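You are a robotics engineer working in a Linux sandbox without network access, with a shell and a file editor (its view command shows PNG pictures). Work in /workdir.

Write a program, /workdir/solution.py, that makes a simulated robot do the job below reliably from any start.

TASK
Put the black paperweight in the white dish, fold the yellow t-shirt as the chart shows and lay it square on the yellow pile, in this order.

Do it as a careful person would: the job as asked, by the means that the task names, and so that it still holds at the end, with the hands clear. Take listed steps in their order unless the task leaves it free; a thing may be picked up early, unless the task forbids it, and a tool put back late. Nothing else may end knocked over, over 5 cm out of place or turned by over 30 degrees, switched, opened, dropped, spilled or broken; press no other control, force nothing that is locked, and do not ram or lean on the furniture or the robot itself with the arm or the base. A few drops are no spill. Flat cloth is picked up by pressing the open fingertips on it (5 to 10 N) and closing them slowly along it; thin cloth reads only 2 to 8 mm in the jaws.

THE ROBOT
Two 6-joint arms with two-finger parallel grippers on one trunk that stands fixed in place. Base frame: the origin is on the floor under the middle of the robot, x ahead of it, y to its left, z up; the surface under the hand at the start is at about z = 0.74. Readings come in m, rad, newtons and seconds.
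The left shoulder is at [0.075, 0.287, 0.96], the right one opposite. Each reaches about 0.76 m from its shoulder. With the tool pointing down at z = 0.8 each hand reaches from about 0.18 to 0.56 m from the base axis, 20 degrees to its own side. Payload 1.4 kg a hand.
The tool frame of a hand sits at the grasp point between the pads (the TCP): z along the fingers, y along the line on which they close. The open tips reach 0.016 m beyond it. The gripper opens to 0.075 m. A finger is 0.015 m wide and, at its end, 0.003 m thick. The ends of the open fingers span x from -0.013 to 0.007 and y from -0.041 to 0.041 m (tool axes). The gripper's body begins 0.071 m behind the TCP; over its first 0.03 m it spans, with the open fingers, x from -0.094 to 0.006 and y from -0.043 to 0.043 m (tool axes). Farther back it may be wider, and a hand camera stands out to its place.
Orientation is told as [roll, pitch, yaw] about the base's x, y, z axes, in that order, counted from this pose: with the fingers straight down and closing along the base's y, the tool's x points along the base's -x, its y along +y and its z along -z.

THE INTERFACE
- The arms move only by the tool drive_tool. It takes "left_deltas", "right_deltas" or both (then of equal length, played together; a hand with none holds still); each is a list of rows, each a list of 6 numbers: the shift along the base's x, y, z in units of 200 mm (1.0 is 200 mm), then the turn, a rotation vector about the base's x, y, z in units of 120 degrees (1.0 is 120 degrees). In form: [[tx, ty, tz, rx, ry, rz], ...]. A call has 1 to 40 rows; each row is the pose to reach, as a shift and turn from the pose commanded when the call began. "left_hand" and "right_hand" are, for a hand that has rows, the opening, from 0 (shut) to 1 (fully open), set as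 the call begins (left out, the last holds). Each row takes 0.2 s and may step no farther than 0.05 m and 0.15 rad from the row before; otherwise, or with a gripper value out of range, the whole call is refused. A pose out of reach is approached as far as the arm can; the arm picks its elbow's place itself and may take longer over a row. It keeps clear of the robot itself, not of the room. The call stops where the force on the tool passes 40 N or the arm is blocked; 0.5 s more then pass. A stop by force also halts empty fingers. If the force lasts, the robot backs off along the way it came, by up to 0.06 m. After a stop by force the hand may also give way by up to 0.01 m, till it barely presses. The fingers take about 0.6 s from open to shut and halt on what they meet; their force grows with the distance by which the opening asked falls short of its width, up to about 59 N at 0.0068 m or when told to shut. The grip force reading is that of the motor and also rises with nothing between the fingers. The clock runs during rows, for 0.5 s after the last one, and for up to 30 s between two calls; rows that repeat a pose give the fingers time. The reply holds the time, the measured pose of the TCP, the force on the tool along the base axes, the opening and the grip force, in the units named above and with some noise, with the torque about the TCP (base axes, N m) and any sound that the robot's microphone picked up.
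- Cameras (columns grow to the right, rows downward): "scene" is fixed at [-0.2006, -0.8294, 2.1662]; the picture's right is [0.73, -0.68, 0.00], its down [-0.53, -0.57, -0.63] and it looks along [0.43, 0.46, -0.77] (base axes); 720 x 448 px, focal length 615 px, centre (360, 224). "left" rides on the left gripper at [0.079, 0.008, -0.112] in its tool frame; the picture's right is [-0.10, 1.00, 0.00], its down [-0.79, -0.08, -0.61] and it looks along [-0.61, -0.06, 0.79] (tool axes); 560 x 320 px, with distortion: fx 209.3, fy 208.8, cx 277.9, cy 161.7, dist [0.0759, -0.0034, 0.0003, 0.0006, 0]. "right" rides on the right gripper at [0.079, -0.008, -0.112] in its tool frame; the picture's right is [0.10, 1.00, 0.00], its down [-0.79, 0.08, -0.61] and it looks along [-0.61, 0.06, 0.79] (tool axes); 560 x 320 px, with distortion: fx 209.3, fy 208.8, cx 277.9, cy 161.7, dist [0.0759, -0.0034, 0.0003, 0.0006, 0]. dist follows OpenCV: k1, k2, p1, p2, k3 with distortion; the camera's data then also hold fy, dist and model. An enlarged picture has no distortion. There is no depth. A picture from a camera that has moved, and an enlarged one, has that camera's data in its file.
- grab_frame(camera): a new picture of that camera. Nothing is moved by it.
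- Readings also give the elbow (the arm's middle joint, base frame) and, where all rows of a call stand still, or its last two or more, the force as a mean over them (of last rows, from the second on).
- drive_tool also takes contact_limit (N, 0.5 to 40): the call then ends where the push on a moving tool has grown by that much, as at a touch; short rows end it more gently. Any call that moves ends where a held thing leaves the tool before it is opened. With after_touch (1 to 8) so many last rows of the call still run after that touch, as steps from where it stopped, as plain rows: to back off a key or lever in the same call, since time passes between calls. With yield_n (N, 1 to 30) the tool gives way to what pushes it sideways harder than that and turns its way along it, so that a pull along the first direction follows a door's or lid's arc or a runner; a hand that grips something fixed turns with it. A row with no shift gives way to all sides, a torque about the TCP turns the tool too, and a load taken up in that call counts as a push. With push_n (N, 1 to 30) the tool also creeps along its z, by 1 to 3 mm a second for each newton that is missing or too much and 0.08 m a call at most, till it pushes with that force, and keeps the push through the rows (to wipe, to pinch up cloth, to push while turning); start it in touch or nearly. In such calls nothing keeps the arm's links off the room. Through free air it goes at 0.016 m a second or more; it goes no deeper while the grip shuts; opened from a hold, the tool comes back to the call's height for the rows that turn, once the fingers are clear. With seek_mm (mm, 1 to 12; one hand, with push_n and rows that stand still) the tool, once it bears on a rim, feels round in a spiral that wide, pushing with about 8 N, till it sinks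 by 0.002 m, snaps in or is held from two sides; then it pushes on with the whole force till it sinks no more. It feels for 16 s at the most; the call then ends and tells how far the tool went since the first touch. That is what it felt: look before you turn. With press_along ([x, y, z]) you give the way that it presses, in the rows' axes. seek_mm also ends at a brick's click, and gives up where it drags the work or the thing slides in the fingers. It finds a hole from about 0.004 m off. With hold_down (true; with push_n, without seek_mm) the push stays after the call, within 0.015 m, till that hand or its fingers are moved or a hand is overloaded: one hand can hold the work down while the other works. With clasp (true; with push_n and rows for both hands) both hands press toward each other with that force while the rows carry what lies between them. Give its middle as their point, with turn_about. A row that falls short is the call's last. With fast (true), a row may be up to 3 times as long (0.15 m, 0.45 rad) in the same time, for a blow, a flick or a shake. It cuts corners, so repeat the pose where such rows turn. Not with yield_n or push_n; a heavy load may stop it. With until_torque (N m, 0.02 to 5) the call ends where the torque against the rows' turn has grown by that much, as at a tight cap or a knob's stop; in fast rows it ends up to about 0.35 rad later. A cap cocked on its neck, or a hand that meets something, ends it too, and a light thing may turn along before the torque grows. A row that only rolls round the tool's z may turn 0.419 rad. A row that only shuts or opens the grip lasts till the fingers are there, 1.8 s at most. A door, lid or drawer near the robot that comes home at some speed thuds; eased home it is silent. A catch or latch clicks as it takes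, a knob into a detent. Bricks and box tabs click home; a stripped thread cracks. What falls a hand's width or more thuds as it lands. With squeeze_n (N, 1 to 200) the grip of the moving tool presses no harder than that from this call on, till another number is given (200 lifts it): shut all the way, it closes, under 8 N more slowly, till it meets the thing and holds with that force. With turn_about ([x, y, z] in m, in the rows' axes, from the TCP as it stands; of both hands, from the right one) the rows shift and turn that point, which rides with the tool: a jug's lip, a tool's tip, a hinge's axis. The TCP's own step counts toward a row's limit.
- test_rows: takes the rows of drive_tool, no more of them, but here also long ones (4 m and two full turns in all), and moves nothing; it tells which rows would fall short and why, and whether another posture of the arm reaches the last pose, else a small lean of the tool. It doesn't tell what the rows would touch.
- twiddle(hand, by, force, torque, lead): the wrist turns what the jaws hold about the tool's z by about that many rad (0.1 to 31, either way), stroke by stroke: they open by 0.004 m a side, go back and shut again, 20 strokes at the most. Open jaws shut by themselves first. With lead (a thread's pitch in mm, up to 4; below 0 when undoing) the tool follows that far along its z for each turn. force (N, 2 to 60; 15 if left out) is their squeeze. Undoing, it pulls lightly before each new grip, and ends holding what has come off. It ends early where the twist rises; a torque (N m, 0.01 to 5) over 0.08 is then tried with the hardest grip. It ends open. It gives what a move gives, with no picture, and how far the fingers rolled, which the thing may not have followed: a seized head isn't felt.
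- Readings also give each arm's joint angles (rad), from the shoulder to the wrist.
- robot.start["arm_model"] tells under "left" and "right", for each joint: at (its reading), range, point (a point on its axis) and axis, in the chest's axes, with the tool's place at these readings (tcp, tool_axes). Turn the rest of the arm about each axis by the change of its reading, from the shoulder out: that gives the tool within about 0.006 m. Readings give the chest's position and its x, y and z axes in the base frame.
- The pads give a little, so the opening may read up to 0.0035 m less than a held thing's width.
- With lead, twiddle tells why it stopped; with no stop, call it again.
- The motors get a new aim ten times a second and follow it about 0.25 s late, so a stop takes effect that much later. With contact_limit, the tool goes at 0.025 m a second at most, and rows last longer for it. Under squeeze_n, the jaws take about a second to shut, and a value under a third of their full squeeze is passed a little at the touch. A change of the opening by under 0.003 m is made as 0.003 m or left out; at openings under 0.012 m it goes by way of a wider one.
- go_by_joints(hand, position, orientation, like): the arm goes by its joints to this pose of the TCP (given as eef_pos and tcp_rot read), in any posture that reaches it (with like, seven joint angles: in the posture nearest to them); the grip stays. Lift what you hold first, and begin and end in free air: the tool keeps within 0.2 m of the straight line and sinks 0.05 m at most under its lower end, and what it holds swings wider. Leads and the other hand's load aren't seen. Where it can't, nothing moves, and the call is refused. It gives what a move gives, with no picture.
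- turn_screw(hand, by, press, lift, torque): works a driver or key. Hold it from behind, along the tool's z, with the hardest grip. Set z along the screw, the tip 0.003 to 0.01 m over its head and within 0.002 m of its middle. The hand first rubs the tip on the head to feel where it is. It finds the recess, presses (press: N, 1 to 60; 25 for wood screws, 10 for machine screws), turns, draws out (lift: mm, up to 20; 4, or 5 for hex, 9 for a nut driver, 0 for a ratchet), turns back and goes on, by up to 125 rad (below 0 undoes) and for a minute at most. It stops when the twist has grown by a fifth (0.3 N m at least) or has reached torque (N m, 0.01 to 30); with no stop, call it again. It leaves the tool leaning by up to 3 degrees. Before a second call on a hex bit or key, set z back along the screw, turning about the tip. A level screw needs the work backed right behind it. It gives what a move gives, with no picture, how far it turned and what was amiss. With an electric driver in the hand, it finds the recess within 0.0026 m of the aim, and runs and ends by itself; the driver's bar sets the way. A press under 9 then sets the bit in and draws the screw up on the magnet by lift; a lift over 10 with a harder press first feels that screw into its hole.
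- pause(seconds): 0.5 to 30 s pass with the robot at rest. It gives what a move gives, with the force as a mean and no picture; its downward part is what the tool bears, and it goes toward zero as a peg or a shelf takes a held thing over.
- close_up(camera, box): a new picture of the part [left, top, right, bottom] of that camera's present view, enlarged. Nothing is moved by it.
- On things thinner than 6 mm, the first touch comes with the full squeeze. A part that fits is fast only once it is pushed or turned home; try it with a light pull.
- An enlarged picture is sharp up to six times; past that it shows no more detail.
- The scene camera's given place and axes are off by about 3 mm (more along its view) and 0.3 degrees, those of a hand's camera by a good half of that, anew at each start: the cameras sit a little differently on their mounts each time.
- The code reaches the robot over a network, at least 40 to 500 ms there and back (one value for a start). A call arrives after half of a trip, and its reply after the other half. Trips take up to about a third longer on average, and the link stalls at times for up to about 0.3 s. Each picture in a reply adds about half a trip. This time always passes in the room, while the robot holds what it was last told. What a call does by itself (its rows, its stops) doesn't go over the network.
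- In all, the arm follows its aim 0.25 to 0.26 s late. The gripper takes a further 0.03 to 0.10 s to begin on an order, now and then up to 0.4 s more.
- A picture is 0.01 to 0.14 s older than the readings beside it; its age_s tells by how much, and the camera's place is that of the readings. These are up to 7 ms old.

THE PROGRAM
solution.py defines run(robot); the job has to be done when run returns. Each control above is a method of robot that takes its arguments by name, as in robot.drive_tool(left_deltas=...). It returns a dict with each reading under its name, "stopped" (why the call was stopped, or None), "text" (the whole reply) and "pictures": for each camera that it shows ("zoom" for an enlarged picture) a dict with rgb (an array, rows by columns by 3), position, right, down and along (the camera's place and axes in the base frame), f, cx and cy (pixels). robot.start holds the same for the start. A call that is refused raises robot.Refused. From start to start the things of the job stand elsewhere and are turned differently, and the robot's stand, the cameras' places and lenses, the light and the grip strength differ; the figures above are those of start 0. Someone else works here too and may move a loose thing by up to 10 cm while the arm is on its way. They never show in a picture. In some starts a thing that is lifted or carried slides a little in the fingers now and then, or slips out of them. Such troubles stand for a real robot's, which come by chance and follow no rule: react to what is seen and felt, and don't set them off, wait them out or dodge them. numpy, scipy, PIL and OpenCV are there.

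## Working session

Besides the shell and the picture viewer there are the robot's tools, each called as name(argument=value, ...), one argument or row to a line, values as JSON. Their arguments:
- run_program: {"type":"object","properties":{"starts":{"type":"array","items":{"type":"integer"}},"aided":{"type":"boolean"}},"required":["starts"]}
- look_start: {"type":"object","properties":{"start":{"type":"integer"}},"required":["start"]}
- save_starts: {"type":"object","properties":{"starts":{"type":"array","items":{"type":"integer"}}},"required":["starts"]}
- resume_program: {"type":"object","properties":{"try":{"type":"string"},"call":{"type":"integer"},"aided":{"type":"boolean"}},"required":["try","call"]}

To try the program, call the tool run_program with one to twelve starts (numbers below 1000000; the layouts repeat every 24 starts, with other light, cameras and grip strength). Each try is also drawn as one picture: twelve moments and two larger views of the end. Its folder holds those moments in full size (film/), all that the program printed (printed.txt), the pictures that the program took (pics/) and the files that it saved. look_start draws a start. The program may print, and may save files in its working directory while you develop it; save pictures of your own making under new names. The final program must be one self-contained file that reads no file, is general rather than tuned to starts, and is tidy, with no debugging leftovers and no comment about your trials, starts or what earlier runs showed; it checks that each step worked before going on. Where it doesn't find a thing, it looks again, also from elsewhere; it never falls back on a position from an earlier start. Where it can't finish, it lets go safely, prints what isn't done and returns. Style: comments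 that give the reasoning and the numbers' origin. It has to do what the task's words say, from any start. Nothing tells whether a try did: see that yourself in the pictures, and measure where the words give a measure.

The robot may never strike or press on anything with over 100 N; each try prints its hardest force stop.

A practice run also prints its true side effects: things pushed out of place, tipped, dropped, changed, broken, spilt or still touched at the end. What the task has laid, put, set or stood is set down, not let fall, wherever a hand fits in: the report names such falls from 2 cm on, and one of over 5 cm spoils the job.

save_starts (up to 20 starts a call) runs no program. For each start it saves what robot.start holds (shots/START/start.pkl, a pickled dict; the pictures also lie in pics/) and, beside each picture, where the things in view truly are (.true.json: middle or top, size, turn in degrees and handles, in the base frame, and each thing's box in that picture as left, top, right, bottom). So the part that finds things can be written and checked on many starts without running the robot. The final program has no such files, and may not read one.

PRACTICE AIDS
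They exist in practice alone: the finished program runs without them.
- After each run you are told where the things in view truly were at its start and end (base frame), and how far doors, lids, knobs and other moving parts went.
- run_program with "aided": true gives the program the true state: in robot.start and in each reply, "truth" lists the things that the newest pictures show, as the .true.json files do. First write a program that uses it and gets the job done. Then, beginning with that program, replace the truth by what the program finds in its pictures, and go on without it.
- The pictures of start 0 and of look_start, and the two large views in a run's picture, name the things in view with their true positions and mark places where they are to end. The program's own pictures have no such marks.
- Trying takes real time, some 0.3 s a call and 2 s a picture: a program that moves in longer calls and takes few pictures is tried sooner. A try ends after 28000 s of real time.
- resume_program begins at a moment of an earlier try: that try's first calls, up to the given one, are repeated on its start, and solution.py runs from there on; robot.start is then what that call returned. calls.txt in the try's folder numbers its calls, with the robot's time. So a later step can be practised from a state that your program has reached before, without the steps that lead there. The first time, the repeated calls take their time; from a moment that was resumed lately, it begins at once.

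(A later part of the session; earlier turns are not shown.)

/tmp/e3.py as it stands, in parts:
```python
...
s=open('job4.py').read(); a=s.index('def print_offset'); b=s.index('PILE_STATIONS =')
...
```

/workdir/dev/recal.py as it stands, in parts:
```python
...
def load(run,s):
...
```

```bash
cd /workdir; for s in 38 40; do grep -B3 -A3 '!!.*STOP' runs/071_start$s/log.txt | cut -c1-190 | grep -v '^   !!\[[0-9]*\] stopped'; done; echo; python3 - <<'E'
import glob,re
for d in sorted(glob.glob('runs/071_start*'))+sorted(glob.glob('runs/060_start*')):
    t=open(d+'/log.txt').read(); a=t[:t.index('right edge')]; w=re.findall(r'watch (\w+) \[(.*?)\] \[(.*?)\]',a)[-1]; e=re.findall(r'excess (\S+)',a)
    f=lambda s:' '.join(s.replace('.','').split())
    print(d[5:8],d.split('start')[1],w[0][0],len(e),e[-1],'|',f(w[1]),'|',f(w[2]),'| after',f(re.findall(r'right edge \[(.*?)\]',t)[0]))
E
grep -h "put " runs/0{52,53,54,60,71}_start*/log.txt | sed 's/.*e=\[//; s/\].*F=/ /' | awk '{print $3}' | sort -n | uniq -c
```

```text
OWN  250 [[7, 58, 62], [-18, -57, 84], [42, -7, 58]] v 92 -98
[130] carry  t=249 w=1681 l [ 0.22  -0.317  0.822] e=[10 -7 11] 3d F=[-2  4  1] o=5.2 | r [ 0.248 -0.438  0.809] e=[ 4 -2 -1] 1d F=[-1  1  0] o=5.9
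OWN  75 [[166, 94, 48], [134, -53, 57], [190, 0, 43]] v 107 -100
   !![132] STOP stopped in row 3 (left hand): the arm was blocked (arm near the robot's body); the commanded pose is now the measured one
VERDICT laid corners [[-107, -84], [92, -115], [95, 91], [-105, 65]] neck [106. -16.] own [[83, 80], [51, -69], [41, 31], [63, -39]] top 36
MARK laid call 134
    print [  0. -16.]
OWN  251 [[-13, 42, 61], [-19, -46, 70], [22, -5, 54]] v 88 -88
[133] carry  t=257 w=1603 l [ 0.215 -0.275  0.822] e=[ 8 -9 12] 3d F=[-2  5  1] o=6.1 | r [ 0.237 -0.393  0.808] e=[ 3  0 -2] 1d F=[-1  1  1] o=6.1
OWN  75 [[147, 52, 46], [147, -43, 45], [168, -1, 43]] v 97 -90
   !![135] STOP stopped in row 2 (left hand): the arm was blocked (arm near the robot's body); the commanded pose is now the measured one
VERDICT laid corners [[-114, -86], [81, -96], [77, 91], [-119, 72]] neck [86. -7.] own [[63, 47], [64, -51], [10, 54], [16, -55]] top 39
MARK laid call 137
    print [-18.  -9.]

071 36 r 5 -0.4 | 91 90 89 89 88 88 91 94 | 158 158 157 158 nan | after 94 94 95 93 91 87 87 86
071 37 r 1 4.0 | 88 88 88 88 87 87 91 93 | 164 164 163 162 nan | after 98 96 96 94 92 88 86 86
071 38 r 4 3.6 | 85 86 84 83 82 81 86 91 | 167 167 167 166 nan | after 94 92 93 93 92 90 90 91
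071 39 r 4 5.9 | 93 92 92 90 86 81 82 90 | 161 161 162 161 nan | after 100 98 94 92 88 81 77 77
071 40 l 6 11.0 | nan 95 84 71 nan nan 77 78 | 156 159 163 167 170 | after 86 83 80 81 83 87 93 100
071 41 r 5 1.8 | 80 83 83 84 83 84 90 96 | 169 168 167 166 nan | after 88 87 86 86 86 88 91 93
071 42 r 4 -6.1 | 78 81 84 84 83 82 87 92 | 163 163 163 163 nan | after 80 80 80 80 81 82 86 90
071 43 r 5 -0.9 | 78 82 82 80 80 81 87 92 | 169 167 166 165 nan | after 85 84 83 83 85 86 88 90
071 44 l 2 -4.6 | 85 79 76 78 nan nan 87 91 | 162 162 162 161 160 | after 79 77 77 78 80 80 82 87
071 45 r 4 -0.3 | 90 89 88 87 87 86 91 98 | 159 159 159 159 nan | after 96 94 93 92 91 89 91 93
071 46 r 4 3.7 | 85 85 85 84 84 83 88 94 | 168 166 166 165 nan | after 91 89 89 88 87 87 86 88
071 47 r 2 5.9 | 90 89 89 89 89 88 90 93 | 166 164 163 161 nan | after 97 94 94 92 90 89 88 87
060 100 l 3 3.7 | 92 85 81 79 nan nan 87 nan | 161 161 160 160 159 | after 84 81 81 79 79 79 80 83
060 101 r 4 2.8 | 91 90 89 89 87 86 90 93 | 159 159 158 159 nan | after 88 87 86 84 77 74 77 80
060 102 r 3 3.9 | 84 84 83 83 83 82 87 91 | 167 166 167 166 nan | after 88 84 86 85 84 84 85 86
060 103 l 1 -5.9 | 84 80 74 79 nan nan nan 101 | 159 159 159 159 159 | after nan 74 74 79 83 85 89 95
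060 104 r 3 3.1 | 85 86 87 88 88 88 91 96 | 165 164 162 161 nan | after 84 84 83 83 82 82 82 83
060 105 r 3 4.9 | 85 86 86 87 88 86 89 93 | 166 166 165 164 nan | after 87 83 84 84 83 83 84 84
060 106 l 3 2.7 | 92 87 83 78 nan 74 75 nan | 158 160 162 164 165 | after 81 80 81 81 80 79 81 85
060 107 r 4 0.1 | 77 82 84 83 82 81 85 88 | 168 167 167 167 nan | after 85 83 85 85 84 81 77 75
060 96 r 5 -5.2 | 77 77 78 75 72 71 72 76 | 163 165 166 168 nan | after 80 80 81 82 82 79 75 72
060 97 r 3 5.7 | 89 88 87 86 85 85 88 90 | 165 163 162 160 nan | after 94 92 91 88 86 84 83 81
060 98 r 4 3.9 | 79 83 82 82 82 82 86 92 | 170 170 169 168 168 | after 85 84 83 83 84 85 87 89
060 99 r 3 4.7 | 85 88 89 90 91 89 91 93 | 166 164 163 161 nan | after 87 85 85 84 83 82 81 78
      2 -6
      3 -5
      7 -4
      8 -3
     17 -2
      8 -1
      8 0
      3 1
      2 2
      1 3
      1 9
```

```bash
cd /workdir; ls runs/071_start36/*.pkl | sed -n 9,24p | xargs -n1 basename | tr '\n' ' '; python3 - <<'E'
import pickle,cv2,numpy as np,glob
fs=[f for f in sorted(glob.glob('/workdir/runs/071_start36/*_right.pkl')) if 14<int(f.split('/')[-1][:3])<56]
ims=[]
for f in fs:
    im=np.ascontiguousarray(pickle.load(open(f,'rb'))['pic']['rgb'][...,::-1]); cv2.putText(im,f[-13:-10],(5,20),0,0.7,(0,0,255),2); ims.append(im)
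ims=ims[:12]
while len(ims)%3: ims.append(0*ims[0])
cv2.imwrite('/tmp/w36.png',np.vstack([np.hstack(ims[i:i+3]) for i in range(0,len(ims),3)]))
E
```

```text
015_right.pkl 017_right.pkl 019_right.pkl 021_right.pkl 033_right.pkl 035_right.pkl 037_right.pkl 039_right.pkl 046_right.pkl 053_right.pkl 055_right.pkl 058_left.pkl 061_left.pkl 069_right.pkl 071_right.pkl 073_right.pkl 
```

View /tmp/w36.png

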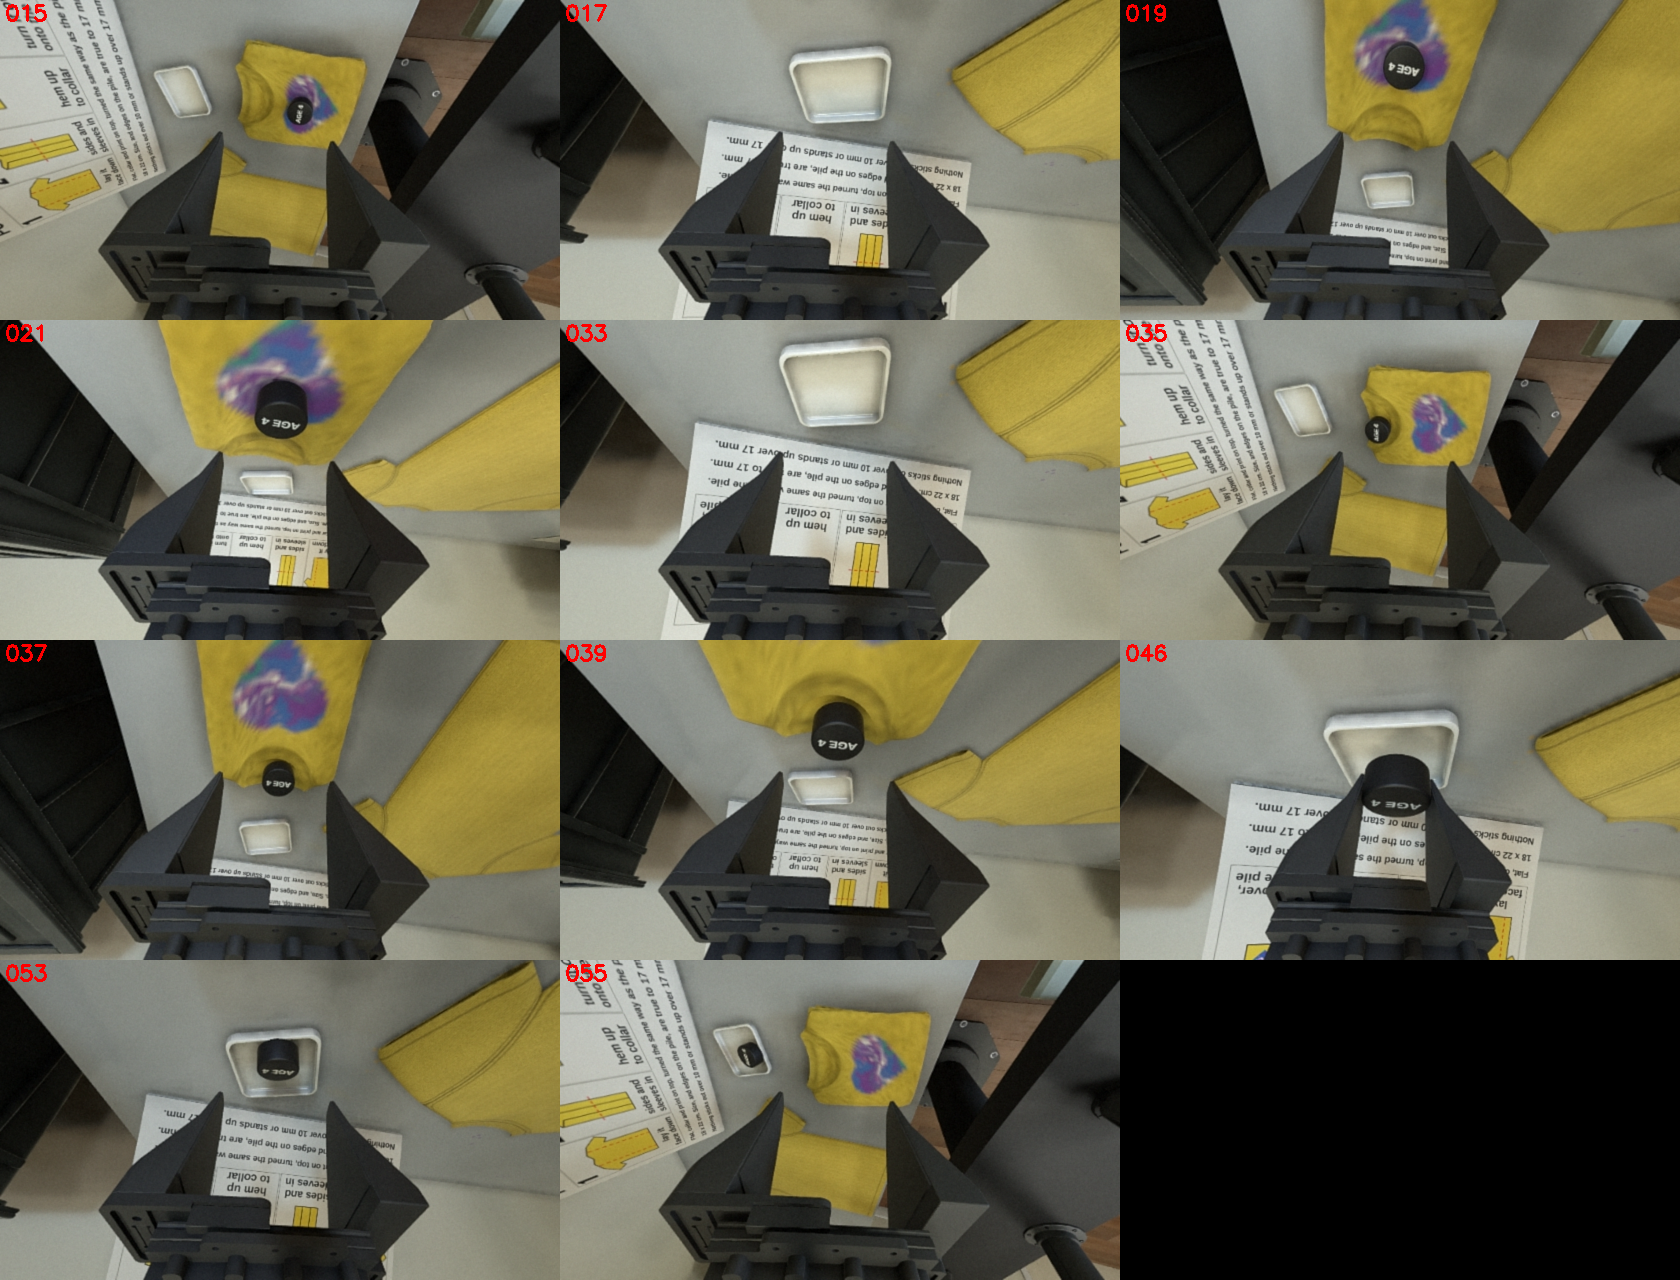

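```bash
cd /workdir/dev; wc -l *.py; cat job1.py
```

```text
    23 an12.py
    17 an9.py
    14 build.py
    58 camfit.py
    43 camfit2.py
    45 camfit3.py
    46 camfit4.py
    11 cols.py
   552 core.py
    90 dbg.py
    68 dry.py
    24 e1.py
    12 e10.py
     6 e11.py
    20 e12.py
     4 e13.py
    11 e14.py
    10 e15.py
    12 e16.py
     9 e17.py
     8 e18.py
     8 e19.py
    32 e2.py
    12 e20.py
    38 e21.py
     4 e22.py
     6 e23.py
    15 e24.py
     7 e25.py
     5 e26.py
     7 e27.py
     7 e28.py
    22 e29.py
    15 e3.py
    31 e30.py
     7 e31.py
    45 e32.py
     4 e33.py
    32 e4.py
    27 e5.py
    19 e6.py
    61 e7.py
    28 e8.py
    30 e9.py
     2 ed.py
    18 fin.py
    28 final.py
     8 find.py
    23 fitcal.py
    36 fitcal2.py
    19 fitcal3.py
    27 gfit.py
    36 gfit2.py
    19 grid.py
   177 job1.py
   258 job2.py
    98 job3.py
   243 job4.py
    35 job5.py
    31 kin.py
    87 late.py
    70 lib0.py
   122 lib1.py
     4 mk.py
    41 off.py
    12 pks.py
    16 probe.py
    29 recal.py
    27 rect.py
   121 see.py
    12 sh.py
    18 sheet.py
    30 side2.py
    65 side3.py
    59 side4.py
    55 side5.py
    86 steps.py
    18 t1.py
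     7 t_slide.py
    28 tmpl.py
     1 var.py
     8 zs.py
  3519 total


# ---------------------------------------------------------------------------- first look

# Places over the shirt (u, v, height), turns and tilts: unlike views tell the joints' errors apart.
SURVEY = (0.27, 0.19, 0.13, -40, 0), (0.12, 0.15, 0.16, 30, -5), (0.09, 0.16, 0.09, -40, -10)


def survey(hands):
    """Finds the flat shirt, and learns from it where hands and cameras truly are."""
    for y in (0.24, 0.14, 0.32):
        hands.travel({LEFT: hands.level(LEFT, vec(0.38, y, 0.94), -75),
                      RIGHT: hands.level(RIGHT, vec(0.36, y - 0.38, 0.94), 80)}, opening=FULL_OPENING, rest=2)
        views = [hands.look(hand) for hand in SIDE]
        shirt = rough_place(FLAT_SHIRT, views[0], SHIRT_HEIGHTS, range(-20, 21, 4), (0.3, 0.1), 0.3)
        shirt, counts = calibrate(views, shirt, (0.06, 0.04, 0.02, 0.01))
        if min(counts) > 60:
            for u, v, height, turn, tilt in SURVEY:
                goals = {}
                for hand, side in SIDE.items():
                    tip = np.maximum(shirt(u, side * v, height), (0.27, -1, 0))
                    goals[hand] = hands.level(hand, tip, hands.arm[hand].bearing(tip) + side * turn, tilt)
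                hands.travel(goals, rest=2)
                views += [hands.look(hand) for hand in SIDE]
                shirt, counts = calibrate(views, shirt, (0.025, 0.01, 0.005))
            hands.surveyed(shirt,counts)  #D
            if min(counts) > 60:
                return shirt
        for arm in hands.arm.values():
            arm.error = np.zeros(12)
    raise Trouble("the shirt was not found lying flat")


# ---------------------------------------------------------------------------- the paperweight

# Places on the robot's right, and headings, from which to search that side of the table.
SEARCH = ((0.44, -0.3), 90), ((0.5, -0.38), 90), ((0.5, -0.2), 90), ((0.4, -0.3), 0), ((0.58, -0.28), 0)
RIGHT_SIDE = vec(0.48, -0.27)
# The fingertips stay this far over the paperweight's foot, clear of the pile and the dish.
GRIP_HEIGHT = 0.007


def right_side(hands):
    """Returns search(find), which yields what find makes of one view after another of the
    table's right side. Each picture is taken when it is first needed."""
    views = []

    def search(find):
        for i, (place, yaw) in enumerate(SEARCH):
            if i == len(views):
                views.append(hands.look_at(RIGHT, vec(*place, DISH_RIM), 0.42, yaw))
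            found = find(views[i])
            if found is not None:
                yield found

    return search


def first(findings, what):
    for found in findings:
        if found is not None:
            return found
    raise Trouble(f"the {what} was not found")


def piles(search):
    return search(lambda view: find_pile(view, vec(0.38, -0.28), 0.2))


def confirm_dish(hands, near):
    """The dish and the view that shows it from close by, if it is near there."""
    for _ in range(2):
        view = hands.look_at(RIGHT, near, 0.25, hands.arm[RIGHT].bearing(near))
        near, before = find_dish(view, near, 0.13), near
        if near is None:
            return None
        if np.linalg.norm(near - before) < 0.03:
            return near, view
    return None


def spot_weight(view, middle, reach, pile):
    """The paperweight on the pile, or else at the table's height."""
    weight = find_weight(view, middle, reach, PILE_TOP)
    if weight is not None and (np.abs(pile.local(weight)) < (0.11, 0.09)).all():
        return weight
    return find_weight(view, middle, reach, DISH_FLOOR)


def around_weight(foot, axes):
    """The pose with the middle of the pads, 0.008 m behind the tips, over the paperweight's."""
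    return Pose(foot + 0.008 * axes[:, 2] * [1, 1, 0] + GRIP_HEIGHT * UP, axes)


def confirm_weight(hands, near, pile, tilt):
    """The paperweight, if it is near there, looked at from close by till it stays put."""
    for _ in range(3):
        view = hands.look_at(RIGHT, near, 0.2, hands.arm[RIGHT].bearing(near), tilt)
        near, before = spot_weight(view, near, 0.12, pile), near
        if near is None or np.linalg.norm(near - before) < 0.02:
            break
    return near


def take_weight(hands, weight, tilt):
    grip = around_weight(weight, hands.level(RIGHT, weight, hands.arm[RIGHT].bearing(weight), tilt).axes)
    grips = hands.come_down({RIGHT: grip}, 0.025)
    if grips and not hands.move(grips, speed=0.06):
        hands.move(grips, opening=0, squeeze_n=30, rest=2, tag='grip')  #T
    return holds_weight(hands)


def holds_weight(hands):
    return abs(hands.opening(RIGHT) - WEIGHT_WIDTH) < 0.008


def carry_weight(hands, dish, pile, tilt):
    """Carries the paperweight low to the dish and sets it down. Returns whether it got there."""
    def passing(pose):
        """Its foot is 0.015 m over the pile and sinks past the edge, so a slip is a short fall."""
        way = np.linalg.norm((pose.tip - pile.origin)[:2])
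        foot = np.interp(way, (0.09, 0.19), (PILE_TOP + 0.015, DISH_FLOOR + 0.04))
        return raised(pose, foot + GRIP_HEIGHT - pose.tip[2])

    if hands.move({RIGHT: passing(hands.goal[RIGHT])}, speed=0.06):
        return False
    for _ in range(2):
        put = around_weight(dish, tool_axes(hands.arm[RIGHT].bearing(dish), tilt))
        path = [passing(between(hands.goal[RIGHT], put, share)) for share in np.linspace(0.25, 1, 4)]
        if hands.move({RIGHT: path}, speed=0.13, rest=1, tag='carry') or not holds_weight(hands):  #T
            return False
        # The dish may have been moved. The load hides part of it, so trust only a clear sight.
        seen = find_dish(hands.look(RIGHT), dish, 0.11, partly_hidden=True)
        if seen is None or np.linalg.norm(seen - dish) < 0.025:
            break
        dish = seen
    goals = hands.come_down({RIGHT: put}, 0.01)
    return goals and not hands.move({RIGHT: goals[RIGHT]._replace(press=2)}, speed=0.04, rest=1, tag='put')  #T


def weights(hands, search, pile):
    """Yields places where the paperweight seems to be, the pile's top first."""
    view = hands.look_at(RIGHT, pile(0, 0, OVER_PILE), 0.28, hands.arm[RIGHT].bearing(pile.origin))
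    on_pile = spot_weight(view, pile.origin, 0.13, pile)
    if on_pile is not None:
        yield on_pile
    yield from search(lambda view: spot_weight(view, RIGHT_SIDE, 0.3, pile))


def put_weight_in_dish(hands):
    """Returns the pile, which is looked for on the way."""
    hands.park(LEFT)
    known = []
    for _ in range(6):
        search = right_side(hands)
        dishes = chain(known, search(lambda view: find_dish(view, RIGHT_SIDE, 0.3)))
        dish, view = first((confirm_dish(hands, near) for near in dishes), "dish")
        known = [dish]
        weight = find_weight(view, dish, 0.06, DISH_FLOOR)
        pile = first(piles(search), "pile")
        # Farther from the middle it would be on the rim.
        if weight is not None and np.linalg.norm(weight - dish) < 0.016:
            hands.park(RIGHT)
            return pile
        # Gripped with the tilt that the dish's distance calls for, it arrives level.
        away = hands.arm[RIGHT].bearing(dish)
        tilt = np.degrees(np.arccos(-hands.level(RIGHT, dish + 0.06 * UP + 0.005 * heading(away), away, 5).axes[2, 2]))
        places = chain([] if weight is None else [weight], weights(hands, search, pile))
        weight = first((confirm_weight(hands, near, pile, tilt) for near in places), "paperweight")
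        hands.things()  #D
        if take_weight(hands, weight, tilt) and carry_weight(hands, dish, pile, tilt):
            # Wider open, the fingers would push the dish.
            hands.move({RIGHT: hands.goal[RIGHT]}, opening=WEIGHT_WIDTH + 0.01)
        hands.set_down()
        hands.shift([RIGHT], 0.05 * UP, speed=0.1)
        hands.things()  #D
    raise Trouble("the paperweight is not in the dish")
```

```bash
cd /workdir/dev; cat core.py
```

```text
import re
from collections import namedtuple
from contextlib import suppress
from itertools import chain

import cv2
import numpy as np
from scipy.optimize import least_squares
from scipy.spatial import cKDTree
from scipy.spatial.transform import Rotation

LEFT, RIGHT = "left", "right"
SIDE = {LEFT: 1, RIGHT: -1}
TABLE = 0.74
# Empty fingertips travel this high: 0.035 m over the paperweight on the pile.
CLEAR_HEIGHT = 0.84
# With its fingertips at a lesser x, a wrist comes too near the robot's own stand.
CLEAR_OF_STAND = 0.22
FULL_OPENING = 0.075
UP = np.array([0.0, 0.0, 1.0])
# Tool axes with the fingers straight down and closing along the base's y.
FINGERS_DOWN = np.diag([-1.0, 1.0, -1.0])
# The middle of the fingers' ends, in the tool frame (from the robot's description).
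TIP = np.array([-0.003, 0.0, 0.016])
# From there to the hand's camera, and the middle of what it sees past the fingers.
CAMERA = np.array([0.082, 0.0, -0.128])
CLEAR_VIEW = np.array([-0.28, 0.0, 0.96])

# The joints act as springs (N m/rad) behind dry friction, which leaves each so many
# rad short of its aim. Both follow from comparing the commands with the readings.
STIFFNESS = np.array([80.0, 80.0, 80.0, 13.0, 10.0, 10.0])
FRICTION = np.array([0.003, 0.020, 0.012, 0.010, 0.011, 0.011])

# A goal for a hand: where the fingertips truly are, the tool's axes, and how hard (N)
# the tips press down.
Pose = namedtuple("Pose", "tip axes press", defaults=[0.0])
FELL_SHORT = "the robot kept clear of itself and fell short"


class Trouble(Exception):
    """A step did not work and cannot be put right."""


class OutOfReach(Trouble):
    """No posture of the arm gives the pose."""


def vec(*values):
    return np.array(values, float)


def unit(v):
    return v / np.linalg.norm(v)


def rotation(rotvec):
    return cv2.Rodrigues(np.asarray(rotvec, float))[0]


def turn_between(a, b):
    """The rotation vector that takes the axes a to the axes b."""
    return Rotation.from_matrix(b @ a.T).as_rotvec()


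def heading(degrees):
    return vec(np.cos(np.radians(degrees)), np.sin(np.radians(degrees)), 0)


def bearing(v):
    return np.degrees(np.arctan2(v[1], v[0]))


def tool_axes(yaw, tilt=0.0, roll=0.0):
    """Fingers down, their tips swung toward the heading yaw by tilt and to its left by
    roll (degrees). With no roll the jaws close on a level line across that heading."""
    turn = Rotation.from_euler("ZXY", [yaw, roll, -tilt], degrees=True)
    return turn.as_matrix() @ FINGERS_DOWN


def lean(toward, tilt):
    """The turn that swings the fingertips toward this heading by tilt (degrees)."""
    return rotation(heading(toward - 90) * np.radians(tilt))


def touching(pose):
    """The pose with the lowest corner of the fingers' ends where their middle was."""
    return Pose(pose.tip + pose.axes[:, 0] * 0.008 * np.clip(pose.axes[2, 0] / 0.15, -1, 1), pose.axes)


def raised(pose, height):
    return Pose(pose.tip + height * UP, pose.axes)


class Frame:
    """A place on the table: u runs along the heading yaw, v to its left."""

    def __init__(self, x, y, yaw):
        self.origin, self.yaw = vec(x, y, TABLE), yaw
        self.u, self.v = heading(yaw), heading(yaw + 90)

    def __call__(self, u, v, height=0.0):
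        return self.origin + u * self.u + v * self.v + height * UP

    def local(self, points):
        return (np.asarray(points) - self.origin) @ np.c_[self.u, self.v]


class Arm:
    """The kinematics of one arm, as read and as it truly is."""

    # The true arm differs from the read one by an offset of each joint (6 values), by
    # a shift of the fingertips in mid reach (3) and one of the camera on its mount (3).
    # These are their usual sizes, from the robot's description.
    USUAL_ERROR = np.r_[np.radians([0.8, 0.8, 0.8, 2.5, 2.5, 2.0]), 0.005, 0.005, 0.0015, [0.002] * 3]

    def __init__(self, name, model, chest):
        self.name = name
        self.joints = [i for i, (low, high) in enumerate(model["range"]) if high > low]
        self.zero, self.limits, self.points, self.axes = (
            np.array(model[key])[self.joints] for key in ("at", "range", "point", "axis"))
        self.points = self.points + chest
        self.axes /= np.linalg.norm(self.axes, axis=1, keepdims=True)
        self.tcp = np.array(model["tcp"]) + chest
        self.tool = Rotation.from_matrix(np.array(model["tool_axes"]).T).as_matrix()
        self.base = self.points[0] * [1, 1, 0]
        self.error = np.zeros(12)
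        self.mid_jacobian = np.zeros((3, 6))
        ahead = -20 * SIDE[name]
        self.mid, _ = self.solve(Pose(self.base + 0.45 * heading(ahead) + TABLE * UP, tool_axes(ahead)), self.zero)
        self.mid_jacobian = self.read_pose(self.mid)[2][:3]

    def read_pose(self, q):
        """The TCP, the tool's axes and the fingertips' Jacobian that the readings q imply."""
        turn, shift, points, axes = np.eye(3), np.zeros(3), [], []
        for point, axis, angle in zip(self.points, self.axes, q - self.zero):
            points.append(turn @ point + shift)
            axes.append(turn @ axis)
            turn = turn @ rotation(axis * angle)
            shift = points[-1] - turn @ point
        tcp, tool, axes = turn @ self.tcp + shift, turn @ self.tool, np.array(axes)
        return tcp, tool, np.r_[np.cross(axes, tcp + tool @ TIP - np.array(points)).T, axes.T]

    def true_pose(self, q, error=None):
        """The true fingertips, tool axes and Jacobian at the readings q."""
        error = self.error if error is None else error
        tcp, tool, jacobian = self.read_pose(q + error[:6])
        return tcp + tool @ TIP + error[6:9] - self.mid_jacobian @ error[:6], tool, jacobian

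    def solve(self, pose, q, margin=0.0, error=None):
        """The readings that bring the hand truly to the pose, and by how much they miss it."""
        low, high = self.limits[:, 0] + margin, self.limits[:, 1] - margin
        # Under 0.6 rad the elbow is nearly straight, and the arm strays from its readings.
        low[2] = 0.6 + margin
        # Out of reach, the hand rather leans than leaves its place.
        weight = np.repeat([1.0, 0.05], 3)
        q = np.clip(q, low, high)
        for _ in range(40):
            tip, tool, jacobian = self.true_pose(q, error)
            miss = weight * np.r_[pose.tip - tip, turn_between(tool, pose.axes)]
            free = np.ones(6, bool)
            while True:
                usable = weight[:, None] * jacobian * free
                step = usable.T @ np.linalg.solve(usable @ usable.T + 1e-5 * np.eye(6), miss)
                blocked = free & (((q <= low) & (step < 0)) | ((q >= high) & (step > 0)))
                if not blocked.any():
                    break
                free &= ~blocked
            if np.abs(step).max() < 3e-4:
                break
            q = np.clip(q + step * min(1.0, 0.4 / np.abs(step).max()), low, high)
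        return q, np.linalg.norm(miss)

    def reaches(self, pose):
        """Whether both the true joints and their readings keep clear of their limits."""
        return (self.solve(pose, self.mid, 0.12, np.zeros(12))[1] < 2e-4
                and self.solve(pose, self.mid, 0.03)[1] < 2e-4)

    def bearing(self, point):
        return bearing(point - self.base)


class Hands:
    """Moves both arms through true fingertip poses."""

    def __init__(self, robot):
        self.robot, self.state = robot, dict(robot.start)
        chest = np.array(self.state["chest position"])
        self.arm = {h: Arm(h, self.state["arm_model"][h], chest) for h in SIDE}
        self.command, self.aim, self.lead, self.goal = {}, {}, {}, {}
        self.shut = dict.fromkeys(SIDE, False)
        for hand in SIDE:
            self.start_from_reading(hand)

    def call(self, control, **arguments):
        reply = getattr(self.robot, control)(**arguments)
        self.state.update(reply)
        return reply

    def angles(self, hand):
        return np.array(self.state[hand + "_joint angles"])[self.arm[hand].joints]

    def reading(self, hand):
        turn = Rotation.from_euler("xyz", self.state[hand + "_tcp_rot"]).as_matrix()
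        return np.array(self.state[hand + "_eef_pos"]), turn @ FINGERS_DOWN

    def where(self, hand):
        return Pose(*self.arm[hand].true_pose(self.angles(hand))[:2])

    def opening(self, hand):
        return self.state[hand + "_opening"]

    def holds(self, hand):
        """Two layers of cloth read 0.0014 m and more; empty jaws read under 0.0004 m."""
        return self.shut[hand] and self.opening(hand) > 0.0006

    def start_from_reading(self, hand):
        """At the start and after a stop the robot's command is its measured pose."""
        self.command[hand] = Pose(*self.reading(hand))
        self.aim[hand], self.lead[hand] = self.angles(hand), np.zeros(6)
        self.goal[hand] = self.where(hand)

    def take_stock(self, hand):
        """After a row that fell short the robot's command is unknown: this sets it anew."""
        self.command[hand] = Pose(*self.reading(hand))
        with suppress(self.robot.Refused):
            self.call("go_by_joints", hand=hand, position=list(self.state[hand + "_eef_pos"]),
                      orientation=list(self.state[hand + "_tcp_rot"]), like=list(self.state[hand + "_joint angles"]))

    def command_for(self, hand, pose):
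        """The pose to command so that the soft joints end at the wanted one: each is
        led by its friction, and wound up by the torque that the press takes."""
        arm = self.arm[hand]
        q, _ = arm.solve(pose, self.aim[hand])
        q = q - arm.true_pose(q)[2][2] * pose.press / STIFFNESS
        # The friction changes sides within the first 0.004 rad of a move.
        self.lead[hand] = np.clip(self.lead[hand] + (q - self.aim[hand]) / 0.002, -1, 1)
        self.aim[hand] = q
        return Pose(*arm.read_pose(q + FRICTION * self.lead[hand])[:2])

    def move(self, paths, speed=0.2, opening=None, rest=0, **options):
        """Takes the hands together through their lists of poses, at no more than speed
        (m/s), and stays for rest rows. The opening (m) is set first. Returns why the
        robot stopped short, or None."""
        paths = {h: [path] if isinstance(path, Pose) else path for h, path in paths.items()}
        commands = []
        for ends in zip(*paths.values()):
            starts = [self.goal[h] for h in paths]
            # A row lasts 0.2 s. A turn of 1 rad counts as a way of 0.25 m.
            way = max(max(np.linalg.norm(b.tip - a.tip), 0.25 * np.linalg.norm(turn_between(a.axes, b.axes)),
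                          0.004 * abs(b.press - a.press)) for a, b in zip(starts, ends))
            steps = max(1, int(np.ceil(way / (0.2 * speed))))
            commands += [{h: self.command_for(h, between(a, b, (i + 1) / steps)) for h, a, b in zip(paths, starts, ends)}
                         for i in range(steps)]
            self.goal.update(zip(paths, ends))
        commands += commands[-1:] * rest
        if opening is not None:
            options.update({hand + "_hand": opening / FULL_OPENING for hand in paths})
            self.shut.update(dict.fromkeys(paths, opening == 0))
        shortfalls = 0
        while commands:
            pending = list(commands)
            reply = self.call("drive_tool", **self.next_rows(commands), **options)
            stopped, short = reply["stopped"], re.search(r"out of reach.*?row (\d+)", reply["text"])
            if short and not stopped:
                # Such a row ends its call, but the poses after it may be within reach.
                for hand in paths:
                    self.take_stock(hand)
                commands, shortfalls = pending[int(short[1]):], shortfalls + 1
                if shortfalls == 3 or len(commands) <= rest:
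                    stopped = FELL_SHORT
            if stopped:
                for hand in paths:
                    self.start_from_reading(hand)
                return stopped
        return None

    def next_rows(self, commands):
        """Takes the rows of one call from the commands: up to 40, of 0.05 m and 0.15 rad at most."""
        origin = {hand: self.command[hand] for hand in commands[0]}
        rows = {hand + "_deltas": [] for hand in origin}
        for _ in range(40):
            if not commands:
                break
            steps = [(self.command[hand], command) for hand, command in commands[0].items()]
            parts = np.ceil(max(max(np.linalg.norm(b.tip - a.tip) / 0.049,
                                    np.linalg.norm(turn_between(a.axes, b.axes)) / 0.147, 1) for a, b in steps))
            for (hand, start), (a, b) in zip(origin.items(), steps):
                row = self.command[hand] = between(a, b, 1 / parts)
                rows[hand + "_deltas"].append(
                    np.r_[(row.tip - start.tip) / 0.2, turn_between(start.axes, row.axes) / np.radians(120)].tolist())
            if parts == 1:
                commands.pop(0)
        return rows

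    def shift(self, hands, by, **options):
        return self.move({h: Pose(self.goal[h].tip + by, self.goal[h].axes) for h in hands}, **options)

    def set_down(self):
        """Lowers whatever is held till it rests on something, lets go and rises."""
        holding = list(filter(self.holds, SIDE))
        if holding:
            # The limit lies above the joints' friction.
            self.move({h: raised(self.goal[h], TABLE + 0.01 - self.goal[h].tip[2]) for h in holding}, contact_limit=18)
            self.move({h: self.goal[h] for h in holding}, opening=FULL_OPENING, rest=2)
            self.shift(holding, 0.06 * UP)

    def come_down(self, goals, height, **options):
        """Goes down to this height over the goals and returns them, shifted by what the
        joints' friction left the hands short on the way: it does the same further down."""
        stopped = self.move({h: [raised(goal, height + more) for more in (0.03, 0.01)] for h, goal in goals.items()},
                            speed=0.1, **options)
        short = {h: self.goal[h].tip - self.where(h).tip for h in goals}
        if stopped or max(map(np.linalg.norm, short.values())) > 0.02:
            return None
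        goals = {h: Pose(goal.tip + short[h] * [1, 1, 0], goal.axes) for h, goal in goals.items()}
        return None if self.move({h: raised(goal, height) for h, goal in goals.items()}, speed=0.1) else goals

    def first_reached(self, hand, poses):
        pose = next(filter(self.arm[hand].reaches, poses), None)
        if pose is None:
            raise OutOfReach(f"the {hand} hand does not reach where it has to go")
        return pose

    def level(self, hand, tip, yaw, least=0.0, most=50.0):
        """The pose at tip with level jaws and the least tilt that the arm reaches."""
        return self.first_reached(hand, (Pose(tip, tool_axes(yaw, tilt)) for tilt in np.arange(least, most + 1, 2.5)))

    def leaning(self, hand, tip, axes):
        """The pose at tip with these axes, leant away from the shoulder as far as it takes."""
        away = self.arm[hand].bearing(tip)
        return self.first_reached(hand, (Pose(tip, lean(away, tilt) @ axes) for tilt in np.arange(0, 66, 2.5)))

    def look_at(self, hand, target, distance, yaw, tilt=0.0, opening=FULL_OPENING):
        """A view of the target from this distance, past the fingers. The wrist bends too little
        to look straight down from high up, so the hand leans back, or else comes lower."""
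        leant = [lean(self.arm[hand].bearing(target), more) @ tool_axes(yaw, tilt) for more in np.arange(0, 66, 2.5)]
        poses = (Pose(target - axes @ (share * distance * CLEAR_VIEW + CAMERA), axes)
                 for share in (1, 0.9, 0.8, 0.7) for axes in leant)
        pose = self.first_reached(hand, (pose for pose in poses if pose.tip[0] > CLEAR_OF_STAND))
        self.travel({hand: pose}, opening=opening, rest=2)
        return self.look(hand)

    def travel(self, goals, **options):
        """Takes empty hands to their goals, over all that lies on the table."""
        paths = {}
        for hand, goal in goals.items():
            start = self.goal[hand]
            paths[hand] = [raised(pose, max(0.0, CLEAR_HEIGHT - pose.tip[2])) for pose in (start, goal)] + [goal]
        if self.move(paths, speed=0.25, **options) not in (None, FELL_SHORT):
            raise Trouble("an arm was stopped on its way")

    def park(self, hand):
        self.travel({hand: self.level(hand, vec(0.3, 0.36 * SIDE[hand], 0.93), 0)})

    def look(self, hand):
        picture = self.call("grab_frame", camera=hand)["pictures"][hand]
        return View(picture, self.arm[hand], self.angles(hand), *self.reading(hand))


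def between(a, b, share):
    return Pose(a.tip + share * (b.tip - a.tip), rotation(share * turn_between(a.axes, b.axes)) @ a.axes,
                a.press + share * (b.press - a.press))


# ---------------------------------------------------------------------------- seeing

# Lack of blue, as a share of the brightness: about 0.28 on the cloth and 0.05 on the
# table. The cloth's edge is half way.
YELLOW = 0.165


def sample(image, pixels):
    """The image's values at these (column, row) places; pixel centres lie at halves."""
    at = np.asarray(pixels, np.float32) - 0.5
    flat = at.ndim == 2
    values = cv2.remap(image, at[None] if flat else at, None, cv2.INTER_LINEAR, borderMode=cv2.BORDER_CONSTANT)
    return values[0] if flat else values


class View:
    """A picture of a hand camera, placed by the present calibration of its arm."""

    def __init__(self, picture, arm, angles, tcp, tool):
        self.arm, self.angles = arm, angles
        self.mount = tool.T @ (picture["position"] - tcp) - TIP
        self.mount_axes = tool.T @ np.c_[picture["right"], picture["down"], picture["along"]]
        self.lens = np.array([[picture["f"], 0, picture["cx"]],
                              [0, picture.get("fy", picture["f"]), picture["cy"]], [0, 0, 1]])
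        self.distortion = np.array(picture.get("dist", np.zeros(5)), float)
        self.rgb = cv2.GaussianBlur(picture["rgb"].astype(np.float32), (0, 0), 0.7)
        red, green, blue = cv2.split(self.rgb)
        self.yellow = (np.minimum(red, 1.15 * green) - blue) / (red + green + blue + 30)
        # A colour cast shows in all that is not cloth, and a third as much in the cloth.
        self.yellow -= 0.67 * (np.median(self.yellow[self.yellow < YELLOW]) - 0.05)
        self.yellow[green < 0.72 * red] = 0  # brown wood is no cloth
        self.edge_rays, self.beside_rays = self.cloth_edges()

    def camera(self, error=None):
        error = self.arm.error if error is None else error
        tip, tool, _ = self.arm.true_pose(self.angles, error)
        return tip + tool @ (self.mount + error[9:]), tool @ self.mount_axes

    def rays(self, pixels):
        if not len(pixels):
            return np.zeros((0, 3))
        flat = cv2.undistortPoints(np.asarray(pixels, float).reshape(-1, 1, 2), self.lens, self.distortion)[:, 0]
        return np.c_[flat, np.ones(len(flat))]

    def on_plane(self, rays, z, error=None):
        """Where the rays meet the height z; rays near the horizon end far away."""
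        place, axes = self.camera(error)
        rays = rays @ axes.T
        return place + rays * ((place[2] - z) / np.maximum(-rays[:, 2], 0.05))[:, None]

    def pixels(self, points):
        place, axes = self.camera()
        seen = (points - place) @ axes
        flat = seen[..., :2] / np.maximum(seen[..., 2:], 1e-3)
        square = (flat ** 2).sum(-1, keepdims=True)
        # The tangential terms move a point by under half a pixel; past the picture's
        # corners the radial ones would fold back.
        k1, k2 = self.distortion[:2]
        flat = flat * np.where(square < 4, 1 + k1 * square + k2 * square ** 2, 2)
        return flat * np.diag(self.lens)[:2] + self.lens[:2, 2]

    def cloth_edges(self):
        """Rays to where yellow cloth borders on the table, and to one pixel farther out."""
        contours, _ = cv2.findContours((self.yellow > YELLOW).astype(np.uint8), cv2.RETR_LIST, cv2.CHAIN_APPROX_NONE)
        points = [contour[::2, 0] + 0.5 for contour in contours if len(contour) > 60]
        if not points:
            return np.zeros((2, 0, 3))
        points = np.vstack(points)
        smooth = cv2.GaussianBlur(self.yellow, (0, 0), 1.2)
        outward = -np.c_[sample(cv2.Sobel(smooth, -1, 1, 0), points), sample(cv2.Sobel(smooth, -1, 0, 1), points)]
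        outward /= np.linalg.norm(outward, axis=1, keepdims=True) + 1e-9
        here, next_out = sample(self.yellow, points), sample(self.yellow, points + outward)
        points = points + outward * np.clip((here - YELLOW) / np.maximum(here - next_out, 1e-3), 0, 1.5)[:, None]
        # The table is about 0.8 as bright as the cloth, the fingers in front of it 0.3.
        # A roll of cloth has a shadow beside it, up to 8 pixels wide.
        inside, good = sample(self.rgb, points - 3 * outward)[:, 1], False
        for way in 3, 8:
            good = good | ((sample(self.rgb, points + way * outward)[:, 1] > 0.55 * inside)
                           & (sample(self.yellow, points + (way + 1) * outward) < 0.75 * YELLOW))
        # Pale wood and glints on the fingers are only just yellow.
        good &= sample(self.yellow, points - 3 * outward) > 1.2 * YELLOW
        good &= (points > 4).all(1) & (points < np.array(self.yellow.shape[::-1]) - 4).all(1)
        return self.rays(points[good]), self.rays(points[good] + outward[good])

    def outline(self, low, high):
        """The cloth's edges in the base frame, for cloth that bulges between the heights
        low and high: the camera sees the foot of a side that faces it, else the top.
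        Gives the points, their outward normals and the size of a pixel across each."""
        place = self.camera()[0]
        points = self.on_plane(self.edge_rays, high)
        along = np.cross(self.edge_rays, np.c_[(self.beside_rays - self.edge_rays)[:, 1::-1] * [1, -1], 0 * points[:, 0]])
        normals = along @ self.camera()[1].T * [1, 1, 0]
        across = self.on_plane(self.beside_rays, high) - points
        pixel = (across * normals).sum(1) / (np.linalg.norm(normals, axis=1) + 1e-12)
        normals = normals * (np.sign(pixel) / (np.linalg.norm(normals, axis=1) + 1e-12))[:, None]
        heights = np.where(((place - points) * normals).sum(1) > 0, low, high)
        return self.on_plane(self.edge_rays, heights), normals, np.abs(pixel) + 1e-9


class Shape:
    """A symmetric outline, as close points with their outward normals."""

    def __init__(self, left_half):
        self.corners = np.array(left_half + [(u, -v) for u, v in left_half[::-1]], float)
        points, normals = [], []
        for a, b in zip(self.corners, np.roll(self.corners, -1, axis=0)):
            count = max(1, int(np.linalg.norm(b - a) / 0.002))
            points += [a + (b - a) * (i + 0.5) / count for i in range(count)]
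            normals += [unit(vec(a[1] - b[1], b[0] - a[0]))] * count
        self.points, self.normals = np.array(points), np.array(normals)
        # Edges that face another way count as farther off: 0.03 m for a radian.
        self.tree = cKDTree(np.c_[self.points, 0.03 * self.normals])

    def match(self, frame, points, normals, gate):
        """Which edge points lie within gate of this outline, and the nearest place on it."""
        local, facing = frame.local(points), frame.local(frame.origin + normals)
        nearest = self.tree.query(np.c_[local, 0.03 * facing])[1]
        good = np.linalg.norm(local - self.points[nearest], axis=1) < gate
        return good & ((facing * self.normals[nearest]).sum(1) > 0.8), nearest


# Half of the flat shirt's outline (u from the hem, v from the middle), as the cameras
# measure it: hem corner, armpit, cuff, shoulder, collar.
HALF_SHIRT = [(0, 0.1668), (0.262, 0.1672), (0.249, 0.205), (0.341, 0.262), (0.392, 0.180), (0.420, 0.108),
              (0.432, 0.078), (0.446, 0.055), (0.439, 0.036), (0.434, 0.015)]
FLAT_SHIRT = Shape(HALF_SHIRT)
SHIRT_HEIGHTS = TABLE + 0.001, TABLE + 0.004


def calibrate(views, shirt, gates):
    """Fits the flat shirt's place and the errors of the arms to the views together.
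    Returns the shirt's frame and the number of edge points that agree with it."""
    arms = list({view.arm.name: view.arm for view in views}.values())
    usual = np.tile(Arm.USUAL_ERROR, len(arms))
    for gate in gates:
        matches = []
        for view in views:
            points, normals, pixel = view.outline(*SHIRT_HEIGHTS)
            good, nearest = FLAT_SHIRT.match(shirt, points, normals, gate + 2 * pixel)
            # Neighbouring points err alike, so each counts as much less sure than a pixel.
            doubt = 4 * np.hypot(pixel[good], 0.001)
            matches.append((view, view.edge_rays[good], points[good, 2], nearest[good], doubt))

        def misfit(x):
            frame, errors = Frame(*x[:3]), dict(zip(arms, x[3:].reshape(-1, 12)))
            parts = []
            for view, rays, heights, nearest, doubt in matches:
                off = frame.local(view.on_plane(rays, heights, errors[view.arm])) - FLAT_SHIRT.points[nearest]
                off = (off * FLAT_SHIRT.normals[nearest]).sum(1)
                parts.append(off / doubt / (1 + (3 * off / gate) ** 2) ** 0.25)
            return np.concatenate(parts + [x[3:] / usual])

        x = np.concatenate([shirt.origin[:2], [shirt.yaw]] + [arm.error for arm in arms])
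        x = least_squares(misfit, x, x_scale=np.r_[0.01, 0.01, 1.0, usual], max_nfev=3).x
        shirt = Frame(*x[:3])
        for arm, error in zip(arms, x[3:].reshape(-1, 12)):
            arm.error = error
    return shirt, [len(match[1]) for match in matches]


def refit(shape, frame, views, near, gates=(0.03, 0.015, 0.006, 0.004), heights=SHIRT_HEIGHTS):
    """Moves the frame until the part of the shape for which near(u, v) holds lies on the
    edges seen. Returns the new frame and the share of that part that was found."""
    points, normals, pixel = map(np.concatenate, zip(*(view.outline(*heights) for view in views)))
    wanted = near(*shape.points.T)
    pivot = shape.points[wanted].mean(0)
    start = frame

    def placed(x):
        turned = Frame(0, 0, start.yaw + x[2])
        return Frame(*(start(*pivot) - turned(*pivot))[:2] + x[:2], turned.yaw)

    x = np.zeros(3)
    for gate in gates:
        good, nearest = shape.match(placed(x), points, normals, gate + pixel)
        good &= wanted[nearest]

        def misfit(x):
            off = ((placed(x).local(points[good]) - shape.points[nearest[good]]) * shape.normals[nearest[good]]).sum(1)
            # A part is seldom more than 0.02 m and 10 degrees from where it was.
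            return np.r_[off / (4 * np.hypot(pixel[good], 0.001)) / (1 + (3 * off / gate) ** 2) ** 0.25,
                         x / [0.02, 0.02, 10]]

        x = least_squares(misfit, x, x_scale=[0.01, 0.01, 5], max_nfev=5).x
    if not good.any():
        return frame, 0.0
    found = cKDTree(placed(x).local(points[good])).query(shape.points[wanted])[0] < 0.006
    return placed(x), found.mean()
```

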